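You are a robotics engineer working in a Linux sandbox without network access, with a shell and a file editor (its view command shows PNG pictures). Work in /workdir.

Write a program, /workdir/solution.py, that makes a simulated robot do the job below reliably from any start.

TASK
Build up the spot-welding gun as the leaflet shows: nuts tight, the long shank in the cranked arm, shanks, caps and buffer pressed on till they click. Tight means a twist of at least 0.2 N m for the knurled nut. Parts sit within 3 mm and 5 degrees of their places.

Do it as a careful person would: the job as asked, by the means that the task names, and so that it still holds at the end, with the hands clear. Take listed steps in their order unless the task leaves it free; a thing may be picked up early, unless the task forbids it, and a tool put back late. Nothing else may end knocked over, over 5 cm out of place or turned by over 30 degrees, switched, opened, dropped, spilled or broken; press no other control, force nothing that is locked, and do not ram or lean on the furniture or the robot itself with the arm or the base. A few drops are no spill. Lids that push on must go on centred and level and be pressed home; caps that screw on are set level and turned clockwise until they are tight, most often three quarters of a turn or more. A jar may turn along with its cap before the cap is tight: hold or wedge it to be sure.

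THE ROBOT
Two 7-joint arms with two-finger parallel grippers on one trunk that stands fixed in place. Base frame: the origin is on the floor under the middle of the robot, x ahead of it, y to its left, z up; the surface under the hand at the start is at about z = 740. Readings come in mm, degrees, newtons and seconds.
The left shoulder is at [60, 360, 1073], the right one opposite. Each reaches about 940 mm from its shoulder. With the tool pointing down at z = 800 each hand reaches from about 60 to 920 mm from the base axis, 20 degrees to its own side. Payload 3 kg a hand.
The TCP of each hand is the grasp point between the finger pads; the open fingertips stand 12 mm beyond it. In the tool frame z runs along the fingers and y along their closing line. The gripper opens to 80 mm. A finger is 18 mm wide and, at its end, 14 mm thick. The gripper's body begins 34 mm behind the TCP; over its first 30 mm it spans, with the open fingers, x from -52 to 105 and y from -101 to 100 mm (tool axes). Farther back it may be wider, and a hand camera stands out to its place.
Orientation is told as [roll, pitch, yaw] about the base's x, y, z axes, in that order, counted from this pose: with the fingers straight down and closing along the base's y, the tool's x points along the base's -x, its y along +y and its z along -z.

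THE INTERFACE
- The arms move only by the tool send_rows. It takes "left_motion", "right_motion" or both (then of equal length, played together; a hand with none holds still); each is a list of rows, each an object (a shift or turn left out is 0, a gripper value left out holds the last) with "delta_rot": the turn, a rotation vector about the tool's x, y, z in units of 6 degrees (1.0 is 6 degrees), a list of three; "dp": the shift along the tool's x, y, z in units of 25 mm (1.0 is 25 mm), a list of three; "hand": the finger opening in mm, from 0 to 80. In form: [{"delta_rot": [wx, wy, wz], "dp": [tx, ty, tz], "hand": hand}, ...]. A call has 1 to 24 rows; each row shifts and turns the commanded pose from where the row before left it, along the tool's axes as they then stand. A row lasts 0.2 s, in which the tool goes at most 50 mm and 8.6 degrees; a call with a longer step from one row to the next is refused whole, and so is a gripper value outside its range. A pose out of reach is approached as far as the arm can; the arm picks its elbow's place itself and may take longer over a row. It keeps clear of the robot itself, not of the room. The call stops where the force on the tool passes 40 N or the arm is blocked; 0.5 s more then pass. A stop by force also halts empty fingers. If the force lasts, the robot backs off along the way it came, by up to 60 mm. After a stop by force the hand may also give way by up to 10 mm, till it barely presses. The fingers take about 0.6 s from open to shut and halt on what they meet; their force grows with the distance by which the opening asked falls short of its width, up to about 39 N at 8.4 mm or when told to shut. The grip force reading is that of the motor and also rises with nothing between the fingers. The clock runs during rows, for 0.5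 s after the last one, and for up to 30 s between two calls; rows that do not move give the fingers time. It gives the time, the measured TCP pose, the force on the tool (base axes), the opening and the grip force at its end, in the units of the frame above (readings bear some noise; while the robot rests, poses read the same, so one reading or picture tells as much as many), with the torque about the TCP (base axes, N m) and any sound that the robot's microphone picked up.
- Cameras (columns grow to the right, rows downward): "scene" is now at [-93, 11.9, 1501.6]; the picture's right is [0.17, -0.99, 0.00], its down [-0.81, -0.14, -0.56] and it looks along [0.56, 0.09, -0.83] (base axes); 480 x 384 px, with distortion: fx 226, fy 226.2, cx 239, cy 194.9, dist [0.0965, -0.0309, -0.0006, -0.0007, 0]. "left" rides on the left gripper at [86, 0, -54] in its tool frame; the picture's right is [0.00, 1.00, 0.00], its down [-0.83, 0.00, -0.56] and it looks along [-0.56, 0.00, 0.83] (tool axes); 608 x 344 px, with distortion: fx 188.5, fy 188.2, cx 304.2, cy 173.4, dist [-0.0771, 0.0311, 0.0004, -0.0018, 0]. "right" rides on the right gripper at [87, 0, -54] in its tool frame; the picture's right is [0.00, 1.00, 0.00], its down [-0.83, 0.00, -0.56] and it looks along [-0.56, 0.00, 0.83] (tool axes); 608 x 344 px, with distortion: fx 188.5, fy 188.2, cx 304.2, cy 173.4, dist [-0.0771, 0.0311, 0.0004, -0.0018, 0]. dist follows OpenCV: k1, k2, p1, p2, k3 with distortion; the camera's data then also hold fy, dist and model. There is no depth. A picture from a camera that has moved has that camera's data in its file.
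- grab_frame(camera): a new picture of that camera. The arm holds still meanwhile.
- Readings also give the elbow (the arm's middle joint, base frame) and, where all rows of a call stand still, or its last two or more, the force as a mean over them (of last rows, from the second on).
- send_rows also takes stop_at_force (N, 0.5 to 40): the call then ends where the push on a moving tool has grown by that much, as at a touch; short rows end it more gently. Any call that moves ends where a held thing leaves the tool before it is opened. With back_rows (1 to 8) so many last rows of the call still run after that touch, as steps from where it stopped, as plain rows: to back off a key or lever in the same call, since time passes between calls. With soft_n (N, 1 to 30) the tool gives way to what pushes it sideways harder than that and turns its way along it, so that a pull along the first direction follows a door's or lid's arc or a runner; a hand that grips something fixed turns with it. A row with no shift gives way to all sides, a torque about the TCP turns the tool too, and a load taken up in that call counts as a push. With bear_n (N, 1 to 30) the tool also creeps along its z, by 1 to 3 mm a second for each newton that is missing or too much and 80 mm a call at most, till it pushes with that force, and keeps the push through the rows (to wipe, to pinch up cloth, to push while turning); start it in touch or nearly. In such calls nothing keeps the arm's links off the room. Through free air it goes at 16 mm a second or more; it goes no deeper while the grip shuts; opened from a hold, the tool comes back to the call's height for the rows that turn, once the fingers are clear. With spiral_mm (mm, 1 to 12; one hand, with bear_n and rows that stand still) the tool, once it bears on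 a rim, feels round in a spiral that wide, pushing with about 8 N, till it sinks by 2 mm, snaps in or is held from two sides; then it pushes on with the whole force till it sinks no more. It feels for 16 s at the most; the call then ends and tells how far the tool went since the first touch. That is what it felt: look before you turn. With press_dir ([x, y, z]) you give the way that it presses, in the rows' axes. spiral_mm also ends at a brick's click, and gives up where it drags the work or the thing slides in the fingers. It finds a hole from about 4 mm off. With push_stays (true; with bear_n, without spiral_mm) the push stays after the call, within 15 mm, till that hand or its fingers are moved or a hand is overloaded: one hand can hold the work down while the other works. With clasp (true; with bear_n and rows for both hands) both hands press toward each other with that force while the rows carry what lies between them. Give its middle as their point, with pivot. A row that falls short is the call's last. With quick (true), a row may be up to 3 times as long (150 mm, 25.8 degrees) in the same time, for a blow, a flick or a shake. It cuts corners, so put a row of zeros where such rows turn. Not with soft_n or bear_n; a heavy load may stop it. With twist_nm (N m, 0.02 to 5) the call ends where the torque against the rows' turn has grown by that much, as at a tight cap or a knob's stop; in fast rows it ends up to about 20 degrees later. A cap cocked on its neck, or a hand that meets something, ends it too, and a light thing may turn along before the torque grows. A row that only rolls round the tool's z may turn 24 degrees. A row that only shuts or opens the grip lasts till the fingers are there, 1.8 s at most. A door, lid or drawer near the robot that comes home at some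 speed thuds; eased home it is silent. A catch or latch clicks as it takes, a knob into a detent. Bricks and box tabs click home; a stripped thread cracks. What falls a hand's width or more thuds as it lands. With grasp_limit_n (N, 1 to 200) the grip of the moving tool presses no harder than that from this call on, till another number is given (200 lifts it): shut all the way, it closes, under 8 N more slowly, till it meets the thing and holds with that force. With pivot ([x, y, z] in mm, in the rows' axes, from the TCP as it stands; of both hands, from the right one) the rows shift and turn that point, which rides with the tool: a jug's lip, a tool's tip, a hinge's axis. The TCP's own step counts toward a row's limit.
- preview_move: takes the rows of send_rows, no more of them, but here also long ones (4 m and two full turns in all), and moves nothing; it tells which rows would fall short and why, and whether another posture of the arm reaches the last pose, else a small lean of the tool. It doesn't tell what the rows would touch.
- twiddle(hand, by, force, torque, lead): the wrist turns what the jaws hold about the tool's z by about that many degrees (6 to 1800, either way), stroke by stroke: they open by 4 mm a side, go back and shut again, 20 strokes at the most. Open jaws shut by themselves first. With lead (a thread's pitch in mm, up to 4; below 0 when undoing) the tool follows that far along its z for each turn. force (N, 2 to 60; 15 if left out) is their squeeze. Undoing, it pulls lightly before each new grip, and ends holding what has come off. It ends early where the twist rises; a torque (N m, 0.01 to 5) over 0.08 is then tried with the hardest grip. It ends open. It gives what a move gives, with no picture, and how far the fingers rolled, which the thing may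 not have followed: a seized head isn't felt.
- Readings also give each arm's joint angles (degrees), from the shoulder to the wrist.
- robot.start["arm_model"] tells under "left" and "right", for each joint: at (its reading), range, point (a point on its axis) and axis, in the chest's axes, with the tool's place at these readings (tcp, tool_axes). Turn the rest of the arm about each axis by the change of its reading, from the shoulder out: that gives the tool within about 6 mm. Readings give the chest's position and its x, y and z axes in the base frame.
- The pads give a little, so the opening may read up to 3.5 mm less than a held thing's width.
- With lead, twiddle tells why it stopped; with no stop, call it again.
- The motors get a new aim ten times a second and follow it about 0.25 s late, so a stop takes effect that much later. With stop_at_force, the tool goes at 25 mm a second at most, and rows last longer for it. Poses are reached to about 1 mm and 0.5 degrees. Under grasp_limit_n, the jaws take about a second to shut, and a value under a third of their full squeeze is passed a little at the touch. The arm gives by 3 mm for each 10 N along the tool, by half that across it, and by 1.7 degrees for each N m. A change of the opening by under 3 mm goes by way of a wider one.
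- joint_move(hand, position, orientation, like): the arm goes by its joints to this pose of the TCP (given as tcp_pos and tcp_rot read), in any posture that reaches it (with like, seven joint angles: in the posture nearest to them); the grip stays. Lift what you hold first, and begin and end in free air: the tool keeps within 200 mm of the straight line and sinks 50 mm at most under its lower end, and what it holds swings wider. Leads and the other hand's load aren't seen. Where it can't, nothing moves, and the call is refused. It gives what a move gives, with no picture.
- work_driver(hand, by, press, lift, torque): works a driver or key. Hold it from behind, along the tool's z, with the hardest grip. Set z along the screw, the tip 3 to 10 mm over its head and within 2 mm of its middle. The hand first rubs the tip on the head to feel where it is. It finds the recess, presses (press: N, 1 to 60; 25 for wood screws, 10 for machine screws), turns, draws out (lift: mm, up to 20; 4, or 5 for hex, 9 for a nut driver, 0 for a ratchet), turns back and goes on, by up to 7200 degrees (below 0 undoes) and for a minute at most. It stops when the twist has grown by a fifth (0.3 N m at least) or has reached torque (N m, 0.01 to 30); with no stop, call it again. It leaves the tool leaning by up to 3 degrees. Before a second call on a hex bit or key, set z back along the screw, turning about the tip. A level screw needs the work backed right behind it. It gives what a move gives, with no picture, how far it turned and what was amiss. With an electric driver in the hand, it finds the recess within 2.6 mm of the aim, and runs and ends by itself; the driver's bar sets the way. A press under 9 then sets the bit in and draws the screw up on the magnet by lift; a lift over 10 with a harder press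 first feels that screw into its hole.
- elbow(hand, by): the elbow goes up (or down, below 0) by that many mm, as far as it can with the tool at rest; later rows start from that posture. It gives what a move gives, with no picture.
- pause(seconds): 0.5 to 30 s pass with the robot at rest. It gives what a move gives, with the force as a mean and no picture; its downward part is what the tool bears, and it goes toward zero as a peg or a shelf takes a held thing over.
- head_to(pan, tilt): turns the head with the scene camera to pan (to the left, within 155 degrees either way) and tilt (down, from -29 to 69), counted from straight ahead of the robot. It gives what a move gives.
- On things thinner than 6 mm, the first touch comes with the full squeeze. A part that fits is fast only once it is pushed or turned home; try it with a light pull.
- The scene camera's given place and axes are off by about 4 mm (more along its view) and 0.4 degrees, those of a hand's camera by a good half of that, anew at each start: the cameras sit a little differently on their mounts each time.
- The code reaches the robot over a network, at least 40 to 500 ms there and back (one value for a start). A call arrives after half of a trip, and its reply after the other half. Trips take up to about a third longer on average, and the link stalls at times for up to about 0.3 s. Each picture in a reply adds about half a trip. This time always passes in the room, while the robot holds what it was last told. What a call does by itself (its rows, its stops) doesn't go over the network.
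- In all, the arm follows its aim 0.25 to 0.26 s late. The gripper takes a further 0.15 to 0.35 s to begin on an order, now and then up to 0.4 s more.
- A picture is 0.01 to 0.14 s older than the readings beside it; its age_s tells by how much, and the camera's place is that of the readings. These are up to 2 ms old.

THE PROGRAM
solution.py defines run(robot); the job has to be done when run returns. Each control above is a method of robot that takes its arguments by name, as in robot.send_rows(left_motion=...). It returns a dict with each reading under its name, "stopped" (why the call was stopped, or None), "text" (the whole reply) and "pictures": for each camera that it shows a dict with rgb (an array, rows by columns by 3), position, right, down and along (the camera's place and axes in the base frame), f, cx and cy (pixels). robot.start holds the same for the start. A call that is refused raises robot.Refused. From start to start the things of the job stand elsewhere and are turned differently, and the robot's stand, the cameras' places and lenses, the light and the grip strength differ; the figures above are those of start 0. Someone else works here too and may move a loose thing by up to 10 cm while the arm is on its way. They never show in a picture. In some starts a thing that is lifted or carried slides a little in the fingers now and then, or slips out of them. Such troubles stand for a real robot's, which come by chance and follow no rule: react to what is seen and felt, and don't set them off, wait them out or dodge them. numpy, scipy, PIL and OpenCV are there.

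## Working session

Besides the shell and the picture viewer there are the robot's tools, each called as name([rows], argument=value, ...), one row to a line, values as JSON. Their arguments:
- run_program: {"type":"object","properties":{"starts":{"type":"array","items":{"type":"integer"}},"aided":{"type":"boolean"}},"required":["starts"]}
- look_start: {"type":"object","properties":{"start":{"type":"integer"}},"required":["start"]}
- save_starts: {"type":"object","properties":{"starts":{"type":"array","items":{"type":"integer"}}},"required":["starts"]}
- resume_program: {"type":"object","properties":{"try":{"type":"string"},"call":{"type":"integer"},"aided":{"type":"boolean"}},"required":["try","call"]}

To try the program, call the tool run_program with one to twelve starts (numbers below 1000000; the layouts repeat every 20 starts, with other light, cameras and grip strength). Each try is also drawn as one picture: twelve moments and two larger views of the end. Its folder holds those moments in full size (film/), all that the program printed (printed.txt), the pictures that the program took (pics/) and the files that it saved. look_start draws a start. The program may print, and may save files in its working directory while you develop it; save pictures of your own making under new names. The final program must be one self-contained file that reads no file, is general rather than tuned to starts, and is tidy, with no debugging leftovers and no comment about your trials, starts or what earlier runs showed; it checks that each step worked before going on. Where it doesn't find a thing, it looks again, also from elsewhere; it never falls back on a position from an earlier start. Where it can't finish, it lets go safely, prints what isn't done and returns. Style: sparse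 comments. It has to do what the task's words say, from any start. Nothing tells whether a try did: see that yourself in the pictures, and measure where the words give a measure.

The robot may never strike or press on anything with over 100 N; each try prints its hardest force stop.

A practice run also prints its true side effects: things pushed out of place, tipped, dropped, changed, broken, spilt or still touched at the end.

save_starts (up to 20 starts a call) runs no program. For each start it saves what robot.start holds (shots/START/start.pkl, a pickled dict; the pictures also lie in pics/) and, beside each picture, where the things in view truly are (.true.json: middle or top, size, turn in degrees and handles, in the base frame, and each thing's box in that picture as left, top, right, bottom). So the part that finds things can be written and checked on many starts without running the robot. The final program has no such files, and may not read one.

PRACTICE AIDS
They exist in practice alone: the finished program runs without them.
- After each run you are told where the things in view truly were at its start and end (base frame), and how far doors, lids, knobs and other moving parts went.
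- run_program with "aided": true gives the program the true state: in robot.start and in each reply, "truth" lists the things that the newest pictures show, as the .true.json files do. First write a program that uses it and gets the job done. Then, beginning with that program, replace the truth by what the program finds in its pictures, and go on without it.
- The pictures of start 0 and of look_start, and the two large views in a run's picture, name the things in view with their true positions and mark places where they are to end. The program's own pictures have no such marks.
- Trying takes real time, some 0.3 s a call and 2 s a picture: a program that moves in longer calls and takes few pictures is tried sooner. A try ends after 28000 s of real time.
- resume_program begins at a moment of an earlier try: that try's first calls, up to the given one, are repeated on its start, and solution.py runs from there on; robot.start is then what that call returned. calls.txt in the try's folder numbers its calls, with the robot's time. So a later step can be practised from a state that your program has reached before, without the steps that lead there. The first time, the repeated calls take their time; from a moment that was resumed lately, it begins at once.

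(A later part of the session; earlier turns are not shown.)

```bash
cd /workdir && wc -l src/*.py && cat build.sh && cat src/a_geom.py src/b_model.py src/c_view.py
```

```text
   262 src/a_geom.py
   114 src/b_model.py
   181 src/c_view.py
   224 src/d_arm.py
   494 src/e_plan.py
    42 src/f_move.py
   107 src/g_find.py
   229 src/h_parts.py
    54 src/k_steps.py
   161 src/m_job.py
   135 src/n_hands.py
   411 src/p_fit.py
  2414 total
cat src/[a-y]_*.py > solution.py; [ "$1" = final ] || cat hook.py $1 >> solution.py; python -m py_compile solution.py && wc -l solution.py
"""Builds up the spot-welding gun in the order of its leaflet. Lengths in mm, angles in degrees."""
import collections
import contextlib
import functools
import itertools
import math
import re
from types import SimpleNamespace

import cv2
import numpy as np
from scipy.spatial import ConvexHull
from scipy.spatial.transform import Rotation

X, Y, Z = np.eye(3)
BENCH_LEVEL = 740


# ---------------------------------------------------------------- poses

def shift(*p):
    T = np.eye(4)
    T[:3, 3] = np.ravel(p)
    return T


def turn(axis, angle=1.0):
    T = np.eye(4)
    T[:3, :3] = Rotation.from_rotvec(np.radians(angle) * np.asarray(axis, float)).as_matrix()
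    return T


def twist(v):
    return shift(v[:3]) @ turn(v[3:6])


def inv(T):
    out = np.eye(4)
    out[:3, :3] = T[:3, :3].T
    out[:3, 3] = -T[:3, :3].T @ T[:3, 3]
    return out


def apply(T, P):
    return np.asarray(P, float) @ T[:3, :3].T + T[:3, 3]


def rotvec(T):
    return np.degrees(Rotation.from_matrix(T[:3, :3]).as_rotvec())


def norm(v):
    return np.sqrt(np.einsum('...i,...i', v, v))


def unit(v):
    return v / np.maximum(norm(v), 1e-9)[..., None]


def sideways(v, axis):
    return v - (v @ axis) * axis


def angle_between(a, b):
    return np.degrees(np.arccos(np.clip(unit(a) @ unit(b), -1, 1)))


def heading(v):
    return np.degrees(np.arctan2(v[1], v[0]))


def wrap(a, period=360):
    return (a + period / 2) % period - period / 2


def turned_about(T, point, axis, angle=1.0):
    return shift(point) @ turn(axis, angle) @ shift(-np.asarray(point, float)) @ T


def between(A, B, t):
    T = A @ turn(rotvec(inv(A) @ B), t)
    T[:3, 3] = (1 - t) * A[:3, 3] + t * B[:3, 3]
    return T


def apart(A, B):
    """How far two poses differ, with a degree counted as 2 mm."""
    return norm((A - B)[:3, 3]) + 2 * norm(rotvec(inv(A) @ B))


def cheapest(options, count=None):
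    return sorted((o for o in options if o[0] < np.inf), key=lambda o: o[0])[:count]


def least(*options):
    return min(options, key=lambda o: o[0])


def climb(cost, start, vary, rounds):
    """Keeps each random change that lowers the cost; the changes get smaller as it goes."""
    best, chance = (cost(start), start), np.random.default_rng(0)
    for scale in np.linspace(1, 0.25, rounds):
        other = vary(best[1], scale * chance.normal(size=6))
        best = least(best, (cost(other), other))
    return best


def level_grid(x0, x1, y0, y1, z, step):
    x, y = np.meshgrid(np.arange(x0, x1 + 1e-6, step), np.arange(y0, y1 + 1e-6, step), indexing='ij')
    return np.stack([x, y, np.full_like(x, z)], -1)


# ---------------------------------------------------------------- shapes made of convex solids

def circle(x, y, r, n=24):
    a = (np.arange(n) + 0.5) * 2 * np.pi / n
    return np.c_[x + r * np.cos(a), y + r * np.sin(a)]


def prism(outline, z0, z1):
    return np.vstack([np.c_[outline, np.full(len(outline), z)] for z in (z0, z1)])


def box(x0, x1, y0, y1, z0, z1, r=0):
    corners = itertools.product((x0 + r, x1 - r), (y0 + r, y1 - r))
    return prism(np.vstack([circle(x, y, r, 16) if r else [(x, y)] for x, y in corners]), z0, z1)


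def post(x, y, r, z0, z1):
    return prism(circle(x, y, r), z0, z1)


def lathe(*profile):
    return np.vstack([np.c_[circle(0, 0, r), np.full(24, z)] for r, z in profile])


def rod(a, b, r):
    a, b = np.array(a, float), np.array(b, float)
    w = unit(b - a)
    u = unit(np.cross(w, Z))
    ring = circle(0, 0, r) @ np.array([u, np.cross(w, u)])
    return np.vstack([a + ring, b + ring])


def hole(centre, r, facing=Z):
    """The rim of a bore, as points, tangents and the normal of the face around it."""
    u = unit(np.cross(facing, (0.3, 0.5, 0.7)))
    ring = circle(0, 0, 1, max(16, int(4 * r))) @ np.array([u, np.cross(facing, u)])
    return centre + r * ring, np.cross(facing, ring), np.tile(facing, (len(ring), 1))


def bore(x, y, r, z0, z1):
    return [hole((x, y, z1), r), hole((x, y, z0), r, -Z)]


def outline_mark(corners, spacing=2.5):
    corners = np.array(corners, float)
    P, T = [], []
    for a, b in zip(corners, np.roll(corners, -1, 0)):
        n = int(norm(b - a) / spacing)
        P.append(a + np.outer((np.arange(n) + 0.5) / n, b - a))
        T.append(np.tile(unit(b - a), (n, 1)))
    return np.vstack(P), np.vstack(T), np.tile(Z, (sum(map(len, P)), 1))


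class Solid:
    """A convex hull with its face planes and points sampled along its edges."""

    def __init__(self, points, paint=None, spacing=2.0, edges=True):
        hull = ConvexHull(points)
        self.paint = paint
        self.points = hull.points[hull.vertices]
        self.centre = (self.points.min(0) + self.points.max(0)) / 2
        self.radius = norm(self.points - self.centre).max()
        self.planes = np.unique(hull.equations.round(5), axis=0)
        normals, rows = hull.equations[:, :3], []
        for i, k in itertools.product(range(len(normals)), range(3)):
            j = hull.neighbors[i, k]
            if j > i and normals[i] @ normals[j] < 0.9999:
                a, b = hull.points[np.delete(hull.simplices[i], k)]
                n = max(1, round(norm(b - a) / spacing))
                rest = np.tile(np.r_[unit(b - a), normals[i], normals[j]], (n, 1))
                rows.append(np.c_[a + np.outer((np.arange(n) + 0.5) / n, b - a), rest])
        self.edges = np.vstack(rows)[:None if edges else 0]

    def distance(self, P):
        """Signed distance; outside near a corner it is on the short side."""
        return (self.planes[:, :3] @ np.reshape(P, (-1, 3)).T + self.planes[:, 3:]).max(0)

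    def entry(self, eye, rays):
        """How far each ray from the eye goes before it enters the solid."""
        to_centre = self.centre - eye
        near = np.flatnonzero(rays @ to_centre > np.sqrt(max(to_centre @ to_centre - self.radius ** 2, 0)))
        slope = self.planes[:, :3] @ rays[near].T + 1e-12
        cut = -(self.planes[:, :3] @ eye + self.planes[:, 3] + 0.15)[:, None] / slope
        enter, leave = np.where(slope < 0, cut, 0).max(0), np.where(slope > 0, cut, np.inf).min(0)
        out = np.full(len(rays), np.inf)
        out[near] = np.where(enter < leave, enter, np.inf)
        return out


class Shape:
    def __init__(self, solids, marks=()):
        self.solids = solids
        rows = []
        for s in solids:
            keep = np.ones(len(s.edges), bool)
            for other in solids:
                if other is not s:
                    keep &= other.distance(s.edges[:, :3]) > 0.05
            rows.append(s.edges[keep])
        rows += [np.c_[P, T, N, N] for P, T, N in marks]
        self.P, self.T, self.N1, self.N2 = np.split(np.vstack(rows), 4, axis=1)
        facets = (self.N1 * self.N2).sum(1)
        self.crease = (facets < 0.6) | (facets > 0.99995)
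        self.points = np.vstack([s.points for s in solids])
        self.centre = (self.points.min(0) + self.points.max(0)) / 2
        self.radius = norm(self.points - self.centre).max()

    def distance(self, P):
        return np.min([s.distance(P) for s in self.solids], 0)

    def blocks(self, eye, P):
        rays = unit(P - eye)
        return np.min([s.entry(eye, rays) for s in self.solids], 0) < norm(P - eye)

    def visible_edges(self, eye):
        sight = eye - self.P
        front1, front2 = (np.einsum('ij,ij->i', N, sight) > 0 for N in (self.N1, self.N2))
        index = np.flatnonzero((front1 != front2) | (self.crease & front1))
        return index[~self.blocks(eye, self.P[index])]


class Bulk:
    """Placed convex solids, stacked for quick clearance tests."""

    def __init__(self, placed):
        self.corners = [np.c_[apply(T, s.points), np.ones(len(s.points))] for s, T in placed]
        self.faces = [s.planes @ inv(T) for s, T in placed]
        self.centres = np.array([T @ (*s.centre, 1) for s, T in placed])
        self.radii = np.array([s.radius for s, _ in placed])
        self.points, self.planes = np.vstack(self.corners), np.vstack(self.faces)
        self.first_plane = np.cumsum([0] + [len(f) for f in self.faces[:-1]])

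    def ball_gaps(self, other, T):
        return np.maximum.reduceat(other.centres @ (self.planes @ T).T, self.first_plane, 1) - other.radii[:, None]

    def clearance(self, other, T):
        """A lower bound on the distance to the other bulk at the pose T, up to 25."""
        back, nearest = inv(T), 25.0
        bounds = np.maximum(self.ball_gaps(other, T).T, other.ball_gaps(self, back))
        for k in np.argsort(bounds, None):
            i, j = divmod(k, len(other.radii))
            if bounds[i, j] >= nearest or nearest < -4:
                break
            gap = (other.corners[j] @ (self.faces[i] @ T).T).min(0).max()
            if gap < nearest:
                nearest = min(nearest, max(gap, (self.corners[i] @ (other.faces[j] @ back).T).min(0).max()))
        return nearest

    def lowest(self, T):
        return float((self.points @ T[2]).min())


# ---------------------------------------------------------------- the things on the bench
# Gun frame: origin on the bench under the pivot post, x toward the transformer, y toward the cylinder.
# Each part goes to its place along its own -z.

STUDS = {'clamp': (-6, -100, 81), 'pivot': (0, 0, 86), 'post': (64, 0, 86), 'terminal': (38, -54, 75)}
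CRANK_STUD = (-59.5, 32)
LINK = (8, 62)
FAR_LUG = (-97.7, 85.9)
PEG = (-44, 67)

GUN = Shape([
    Solid(box(-145.5, 169.5, -122, 87, 0, 9), 'steel'),
    Solid(box(-62, 165.5, -117, 83.2, 8, 20.5, 10), 'steel'),
    Solid(box(84, 161, -114, -36, 19, 72, 4), 'steel', edges=False),
    Solid(box(-40, 84.5, -113, -87.3, 19, 35), 'copper'),
    Solid(box(25, 84.5, -66.8, -41.3, 19, 55), 'copper'),
    Solid(box(-50, -34.2, -57.8, -40.2, 19, 55.3), 'white'),
    Solid(box(-135.9, -120.1, -109, -91.2, 8, 37.3), 'white'),
    Solid(box(-135.9, -120.1, 27, 44.8, 8, 37.3), 'white'),
    Solid(post(*LINK, 10.7, 35, 44.3), 'steel'),
    Solid(rod((17, 62, 39), (60, 62, 39), 4), 'steel', edges=False),
    Solid(box(59, 161, 44, 80, 19, 61), 'black', edges=False),
    *[Solid(post(x, 0, 14.7, 19, 29.8), 'steel') for x in (0, 64)],
    *[Solid(post(x, 0, 6, 29, 71), 'steel') for x in (0, 64)],
    *[Solid(post(x, y, 3.8, 31, z), 'steel', edges=False) for x, y, z in STUDS.values()],
    *[Solid(post(x, -100, 3, 31, 66), 'steel', edges=False) for x in (-28, 16)],
    Solid(post(*PEG, 3, 19, 47.5), 'steel', edges=False),
    *[Solid(post(-133.5, y, 7, 8, 14), 'steel', edges=False) for y in (-61, -1)],
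], [outline_mark([(100.8, -93.9, 72.8), (147, -93.9, 72.8), (147, -53.8, 72.8), (100.8, -53.8, 72.8)]),
    hole((*LINK, 44.3), 4.7)])

GUN_SPACE = Solid(box(-195, 170, -122, 87, 0, 90), edges=False)

CRADLES = (-72, -24, 24, 72)
TRAY = Shape([
    Solid(box(-95, 95, -94, 94, 0, 8), 'white'),
    *[Solid(box(x + dx - 1.2, x + dx + 1.2, -84, -37, 7, 11), 'steel', edges=False) for x in CRADLES for dx in (-7, 7)],
    *[Solid(post(x, y, r, 7, z), 'steel', edges=False) for x, y, r, z in
      ((-67, 66, 5.5, 20), (-67, 66, 9, 15), (0, 66, 5.5, 24), (67, 66, 5, 24), (-67, 4, 3.5, 20), (67, 4, 3, 14), (0, 4, 7, 28))],
])

LEAFLET = Shape([Solid([(x, y, z) for x in (-212, 212) for y, z in ((0, 0), (162, 263), (230, 0))])])


def bush_shape(flange, body, bore_r, height):
    return Shape([Solid(post(0, 0, flange, height - 4, height), 'copper'), Solid(post(0, 0, body, 0, height - 3), 'copper')],
                 bore(0, 0, bore_r, 0, height))


def shank_shape(body):
    return Shape([Solid(lathe((4.3, 0), (5.5, 2), (5.6, 16)), 'copper'), Solid(post(0, 0, 8, 15.3, 15.3 + body), 'copper'),
                  Solid(lathe((5.5, 15 + body), (5.4, 21 + body), (4.3, 22.7 + body)), 'copper')])


def three_holes(height):
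    return [rim for x, r in ((-22, 3.8), (0, 5), (22, 3.8)) for rim in bore(x, 0, r, 0, height)]


def shunt_shape():
    path = [(-33, 0), (-55, 0), (-70, 1.5), (-82.5, 6), (-91.5, 14.5), (-96.5, 27), (-97.7, 40), (-97.7, 53)]
    solids = [box(-23, 11.7, -10.8, 10.8, 0, 4.2, 3), box(-108.5, -86.9, 62.9, 97.6, 0, 4.2, 3),
              rod((-19, 0, 7), (-33.5, 0, 7), 7.3), rod((-97.7, 67, 7), (-97.7, 52.5, 7), 7.3)]
    for a, b in zip(np.array(path), path[1:]):
        solids.append(rod((*(a - unit(b - a)), 7), (*(b + unit(b - a)), 7), 6.7))
    return Shape([Solid(s, 'copper') for s in solids], bore(0, 0, 4.8, 0, 4.2) + bore(*FAR_LUG, 4.8, 0, 4.2))


SHAPES = {
    'straight arm': Shape([Solid(box(-32.7, 32.7, -12, 12, 0, 20, 2.5), 'copper'),
                           Solid(rod((-157, 0, 10), (-32, 0, 10), 8), 'copper'),
                           Solid(box(-180, -156.4, -12, 12, 0, 20), 'copper')],
                          three_holes(20) + [hole((-168.2, 12, 10), 6, Y)]),
    'clamp plate': Shape([Solid(box(-33, 33, -12, 12, 0, 10, 2.5), 'black')], three_holes(10)),
    'nut': Shape([Solid(post(0, 0, 12.6, 5, 14.6), 'brass'), Solid(post(0, 0, 8, 0, 6), 'brass')], bore(0, 0, 4.9, 0, 14.6)),
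    'buffer': Shape([Solid(lathe((9, 0), (9, 17), (7, 19)), 'black')], [hole((0, 0, 0), 3.6, -Z), hole((0, 0, 19), 7)]),
    'washer': Shape([Solid(post(0, 0, 17, 0, 4.8), 'copper')], bore(0, 0, 6.8, 0, 4.8)),
    'sleeve': Shape([Solid(post(0, 0, 9.8, 0, 30), 'grey')], bore(0, 0, 6.6, 0, 30)),
    'cranked arm': Shape([Solid(prism(np.vstack([circle(0, 0, 18.7), circle(-64.8, 36, 14)]), 0, 20), 'silver'),
                          Solid(prism(np.vstack([circle(0, 0, 12.4), circle(*LINK, 12.4)]), 10, 20), 'silver'),
                          Solid(rod((-163, 36, 10), (-66, 36, 10), 8), 'copper'),
                          Solid(box(-186, -162.4, 24, 48, 0, 20), 'copper'),
                          Solid(post(*CRANK_STUD, 3.8, 19, 40), 'steel')],
                         bore(0, 0, 9.6, 0, 20) + bore(*LINK, 6.5, 10, 20) + [hole((-174.2, 24, 10), 6, -Y)]),
    'large bush': bush_shape(15, 8.7, 6.4, 24),
    'small bush': bush_shape(10, 5.7, 4.5, 14),
    'pin': Shape([Solid(post(0, 0, 9, 27.5, 38), 'red'), Solid(post(0, 0, 3.9, 0, 28), 'steel')]),
    'side plate': Shape([Solid(prism(np.vstack([circle(-32, 0, 16), circle(32, 0, 16)]), 0, 9.8), 'green')],
                        bore(-32, 0, 6.5, 0, 9.8) + bore(32, 0, 6.5, 0, 9.8)),
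    'shunt': shunt_shape(),
    'short shank': shank_shape(14.6),
    'long shank': shank_shape(28),
    'cap': Shape([Solid(lathe((8, 0), (8, 13), (7.4, 16.5), (5.8, 19.7), (3, 22.3)), 'copper')], [hole((0, 0, 0), 5.8, -Z)]),
}


def finger_solids(gap):
    solids = []
    for side in (-1, 1):
        def section(half, inner, outer, z):
            return [(x, side * (gap / 2 + y), z) for x in (-half, half) for y in (inner, outer)]
        solids.append(section(9, 0, 14, 12) + section(9, 0, 15, -5))
        solids.append(section(9, 6, 15, -4) + section(10.5, 12, 27, -30) + section(10.5, 12, 27, -35))
        solids.append(section(10.5, 0, 27, -26) + section(10.5, 0, 27, -35))
    return [Solid(np.array(s, float), edges=False) for s in solids]


HAND_BODY = [Solid(s, edges=False) for s in (
    np.vstack([box(-19, 19, -90, 90, -35, -34), box(-24, 24, -103, 103, -55, -50), box(-32, 32, -103, 103, -130, -100)]),
    box(-52.5, -20, -17, 17, -78, -40),
    np.array([(x, y, z) for y in (-16, 16) for x, z in ((20, -84), (20, -106), (74, -58), (96, -45), (112, -68), (92, -86))]),
    post(0, 0, 62, -300, -125),
)]


# ---------------------------------------------------------------- pictures and model fitting

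PAINTS = [None, 'bench', 'steel', 'white', 'silver', 'grey', 'black', 'copper', 'brass', 'red', 'green']


@functools.cache
def lens_rays(size, f, c, dist):
    """The direction of every second pixel, in the camera's frame."""
    uv = np.stack(np.meshgrid(np.arange(0.5, size[0], 2), np.arange(0.5, size[1], 2)), -1).reshape(-1, 1, 2)
    K = np.array([[f[0], 0, c[0]], [0, f[1], c[1]], [0, 0, 1]])
    xy = cv2.undistortPointsIter(uv, K, np.array(dist), None, None, (3, 30, 1e-6))[:, 0]
    return unit(np.c_[xy, np.ones(len(xy))])


class View:
    """A picture with its camera. `mount` corrects the camera's given pose."""

    def __init__(self, pic, mount=None, masks=()):
        self.img = cv2.GaussianBlur(np.asarray(pic['rgb'], np.float32), (0, 0), 0.6)
        self.size = np.array(self.img.shape[1::-1])
        self.f = np.array([pic['f'], pic.get('fy', pic['f'])], float)
        self.c = np.array([pic['cx'], pic['cy']], float)
        self.dist = np.array(pic.get('dist', np.zeros(5)), float)
        u, _, v = np.linalg.svd(np.array([pic['right'], pic['down'], pic['along']], float).T)
        self.given = shift(pic['position'])
        self.given[:3, :3] = u @ v
        self.T = self.given if mount is None else self.given @ mount
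        self.masks = list(masks)
        self.balance = self.depth = self.expected = None

    @property
    def eye(self):
        return self.T[:3, 3]

    def pixels(self, C):
        """Pixels of points given in the camera's frame."""
        depth = np.maximum(C[..., 2], 0.2 * norm(C))
        k1, k2, p1, p2, k3 = self.dist.tolist()
        x, y = C[..., 0] / depth, C[..., 1] / depth
        r2 = np.minimum(x * x + y * y, 4.5)
        g = 1 + r2 * (k1 + r2 * (k2 + r2 * k3)) + 2 * (p1 * y + p2 * x)
        return np.stack([(x * g + p2 * r2) * self.f[0] + self.c[0], (y * g + p1 * r2) * self.f[1] + self.c[1]], -1)

    def project(self, P):
        return self.pixels(apply(inv(self.T), P))

    def expect(self, things):
        """Draws the known things, to tell for each pixel how far off they are and of what paint."""
        rays = lens_rays(*map(tuple, (self.size, self.f, self.c, self.dist)))
        depth = (BENCH_LEVEL - self.eye[2]) / np.minimum(rays @ self.T[2, :3], -0.01)
        paint = np.full(len(rays), PAINTS.index('bench'), np.uint8)
        for shape, T in self.masks + list(things):
            seat = inv(T) @ self.T
            to_centre = apply(inv(seat), shape.centre)
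            near = np.flatnonzero(rays @ to_centre > np.sqrt(max(to_centre @ to_centre - shape.radius ** 2, 0))
                                  - 1e3 * (norm(to_centre) < shape.radius))
            turned = rays[near] @ seat[:3, :3].T
            for solid in shape.solids:
                entry = solid.entry(seat[:3, 3], turned)
                paint[near[entry < depth[near]]] = PAINTS.index(solid.paint)
                depth[near] = np.minimum(depth[near], entry)
        self.depth, self.expected = (cv2.resize(a.reshape(self.size[1] // 2, -1), self.size, interpolation=cv2.INTER_NEAREST)
                                     for a in (depth.astype(np.float32), paint))
        return self

    def window(self, low, high):
        cut = np.s_[low[1]:high[1], low[0]:high[0]]
        return SimpleNamespace(img=self.img[cut], depth=self.depth[cut], expected=self.expected[cut], balance=self.balance)

    def sample(self, uv, img=None):
        uv = np.asarray(uv, np.float32)
        img = self.img if img is None else img
        count = uv.size // 2
        flat = np.resize(uv, (count // 1024 + 1, min(count + 1, 1024), 2))
        out = cv2.remap(img, flat, None, cv2.INTER_LINEAR, borderMode=cv2.BORDER_REPLICATE)
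        return out.reshape((-1,) + img.shape[2:])[:count].reshape(uv.shape[:-1] + img.shape[2:])

    def holds(self, uv, border=3):
        inside = (uv > border) & (uv < self.size - 1 - border)
        return inside[..., 0] & inside[..., 1]

    def sees(self, P, others=(), border=3):
        """Which points lie in the picture with none of the (shape, pose) pairs in front of them."""
        uv = self.project(P)
        ok = self.holds(uv, border) & ((P - self.eye) @ self.T[:3, 2] > 10)
        if self.depth is not None:
            ok &= norm(P - self.eye) < self.sample(uv, self.depth) + 4
        for shape, T in list(others) + (self.masks if self.depth is None else []):
            if ok.any():
                back = inv(T)
                ok[ok] = ~shape.blocks(apply(back, self.eye), apply(back, P[ok]))
        return ok

    def edge_profiles(self, P, T, reach):
        """Colour contrast across the model's edges, at half-pixel steps out to +-reach."""
        uv = self.project(P)
        along = unit(self.project(P + 0.2 * T) - uv)
        across = along[:, ::-1] * (1, -1)
        steps = np.arange(-2 * reach - 2, 2 * reach + 3) / 2
        line = uv[:, None] + steps[:, None] * across[:, None]
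        colour = np.mean([self.sample(line + k * along[:, None]) for k in (-1, 0, 1)], 0)
        slope = norm(colour[:, 2:] - colour[:, :-2])
        return uv, across, steps[1:-1], slope, slope / (norm(colour.mean(1))[:, None] + 40)

    def find_edges(self, P, T, reach):
        """For each model edge point: the pixel of the likeliest picture edge, its normal and a weight."""
        uv, across, steps, slope, contrast = self.edge_profiles(P, T, reach)
        peak = (slope[:, 1:-1] >= slope[:, :-2]) & (slope[:, 1:-1] > slope[:, 2:])
        strength = contrast[:, 1:-1] / (contrast[:, 1:-1] + 0.12) * peak
        k = (strength * np.exp(-0.5 * (steps[1:-1] / reach) ** 2)).argmax(1)
        i = np.arange(len(P))
        a, b, c = slope[i, k], slope[i, k + 1], slope[i, k + 2]
        offset = steps[k + 1] + 0.25 * np.clip((a - c) / np.minimum(a - 2 * b + c, -1e-6), -1, 1)
        return uv + offset[:, None] * across, across, np.maximum(strength[i, k] - 0.1, 0)


def seen_edges(view, shape, T, others=(), most=350):
    index = shape.visible_edges(apply(inv(T), view.eye))
    index = index[view.sees(apply(T, shape.P[index]), others)]
    return index[np.linspace(0, len(index) - 1, min(most, len(index))).astype(int)]


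def align(scene, spread, reaches, others=()):
    """Fits parameters so that model edges fall on picture edges.

    scene(x) lists (view, camera pose, shape, pose); spread is the prior's width for each parameter.
    """
    x = np.zeros(len(spread))
    prior = np.diag(1 / np.asarray(spread, float) ** 2)
    for reach in reaches:
        found = []
        for view, camera, shape, T in scene(x):
            view.T = camera
            index = seen_edges(view, shape, T, others)
            edges = len(index) and view.find_edges(apply(T, shape.P[index]), shape.T[index] @ T[:3, :3].T, reach)
            found.append((index, edges))
        if sum(len(index) for index, _ in found) < 10:
            break

        def misfit(x):
            return np.concatenate([((view.pixels(apply(inv(camera) @ T, shape.P[index])) - e[0]) * e[1]).sum(1)
                                   for (view, camera, shape, T), (index, e) in zip(scene(x), found) if e])

        weight = np.concatenate([e[2] for _, e in found if e])
        r = misfit(x)
        J = np.transpose([(misfit(x + 0.01 * d) - r) / 0.01 for d in np.eye(len(x))])
        step = np.zeros(len(x))
        for _ in range(6):
            w = weight / (1 + ((r + J @ step) / (0.3 * reach)) ** 2)
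            step = -np.linalg.solve(J.T @ (J * w[:, None]) + prior, J.T @ (w * r) + prior @ x)
        x = x + step
    return x


def fit(views, shape, T, spread, reaches=(4, 3, 2, 1.5, 1.5), others=(), about=None):
    """Refines a pose. spread: the doubt in x, y, z and in the turns about them; 0 keeps one fixed."""
    spread = np.asarray(spread, float)
    free = np.flatnonzero(spread)
    frame = shift(apply(T, shape.centre)) if about is None else about
    local = inv(frame) @ T

    def posed(x):
        v = np.zeros(6)
        v[free] = x
        return frame @ twist(v) @ local

    return posed(align(lambda x: [(v, v.T, shape, posed(x)) for v in views], spread[free], reaches, others))


def edge_score(views, shape, T, others=()):
    """The share of the model's edges that the pictures confirm, and how many were in sight."""
    hits = []
    for view in views:
        index = seen_edges(view, shape, T, others)
        if len(index):
            P = apply(T, shape.P[index])
            uv, across, weight = view.find_edges(P, shape.T[index] @ T[:3, :3].T, 2)
            hits.append(np.minimum(weight / 0.25, 1) * np.exp(-(norm(uv - view.project(P)) / 0.9) ** 2))
    return (np.concatenate(hits).mean(), sum(map(len, hits))) if hits else (0.0, 0)
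```

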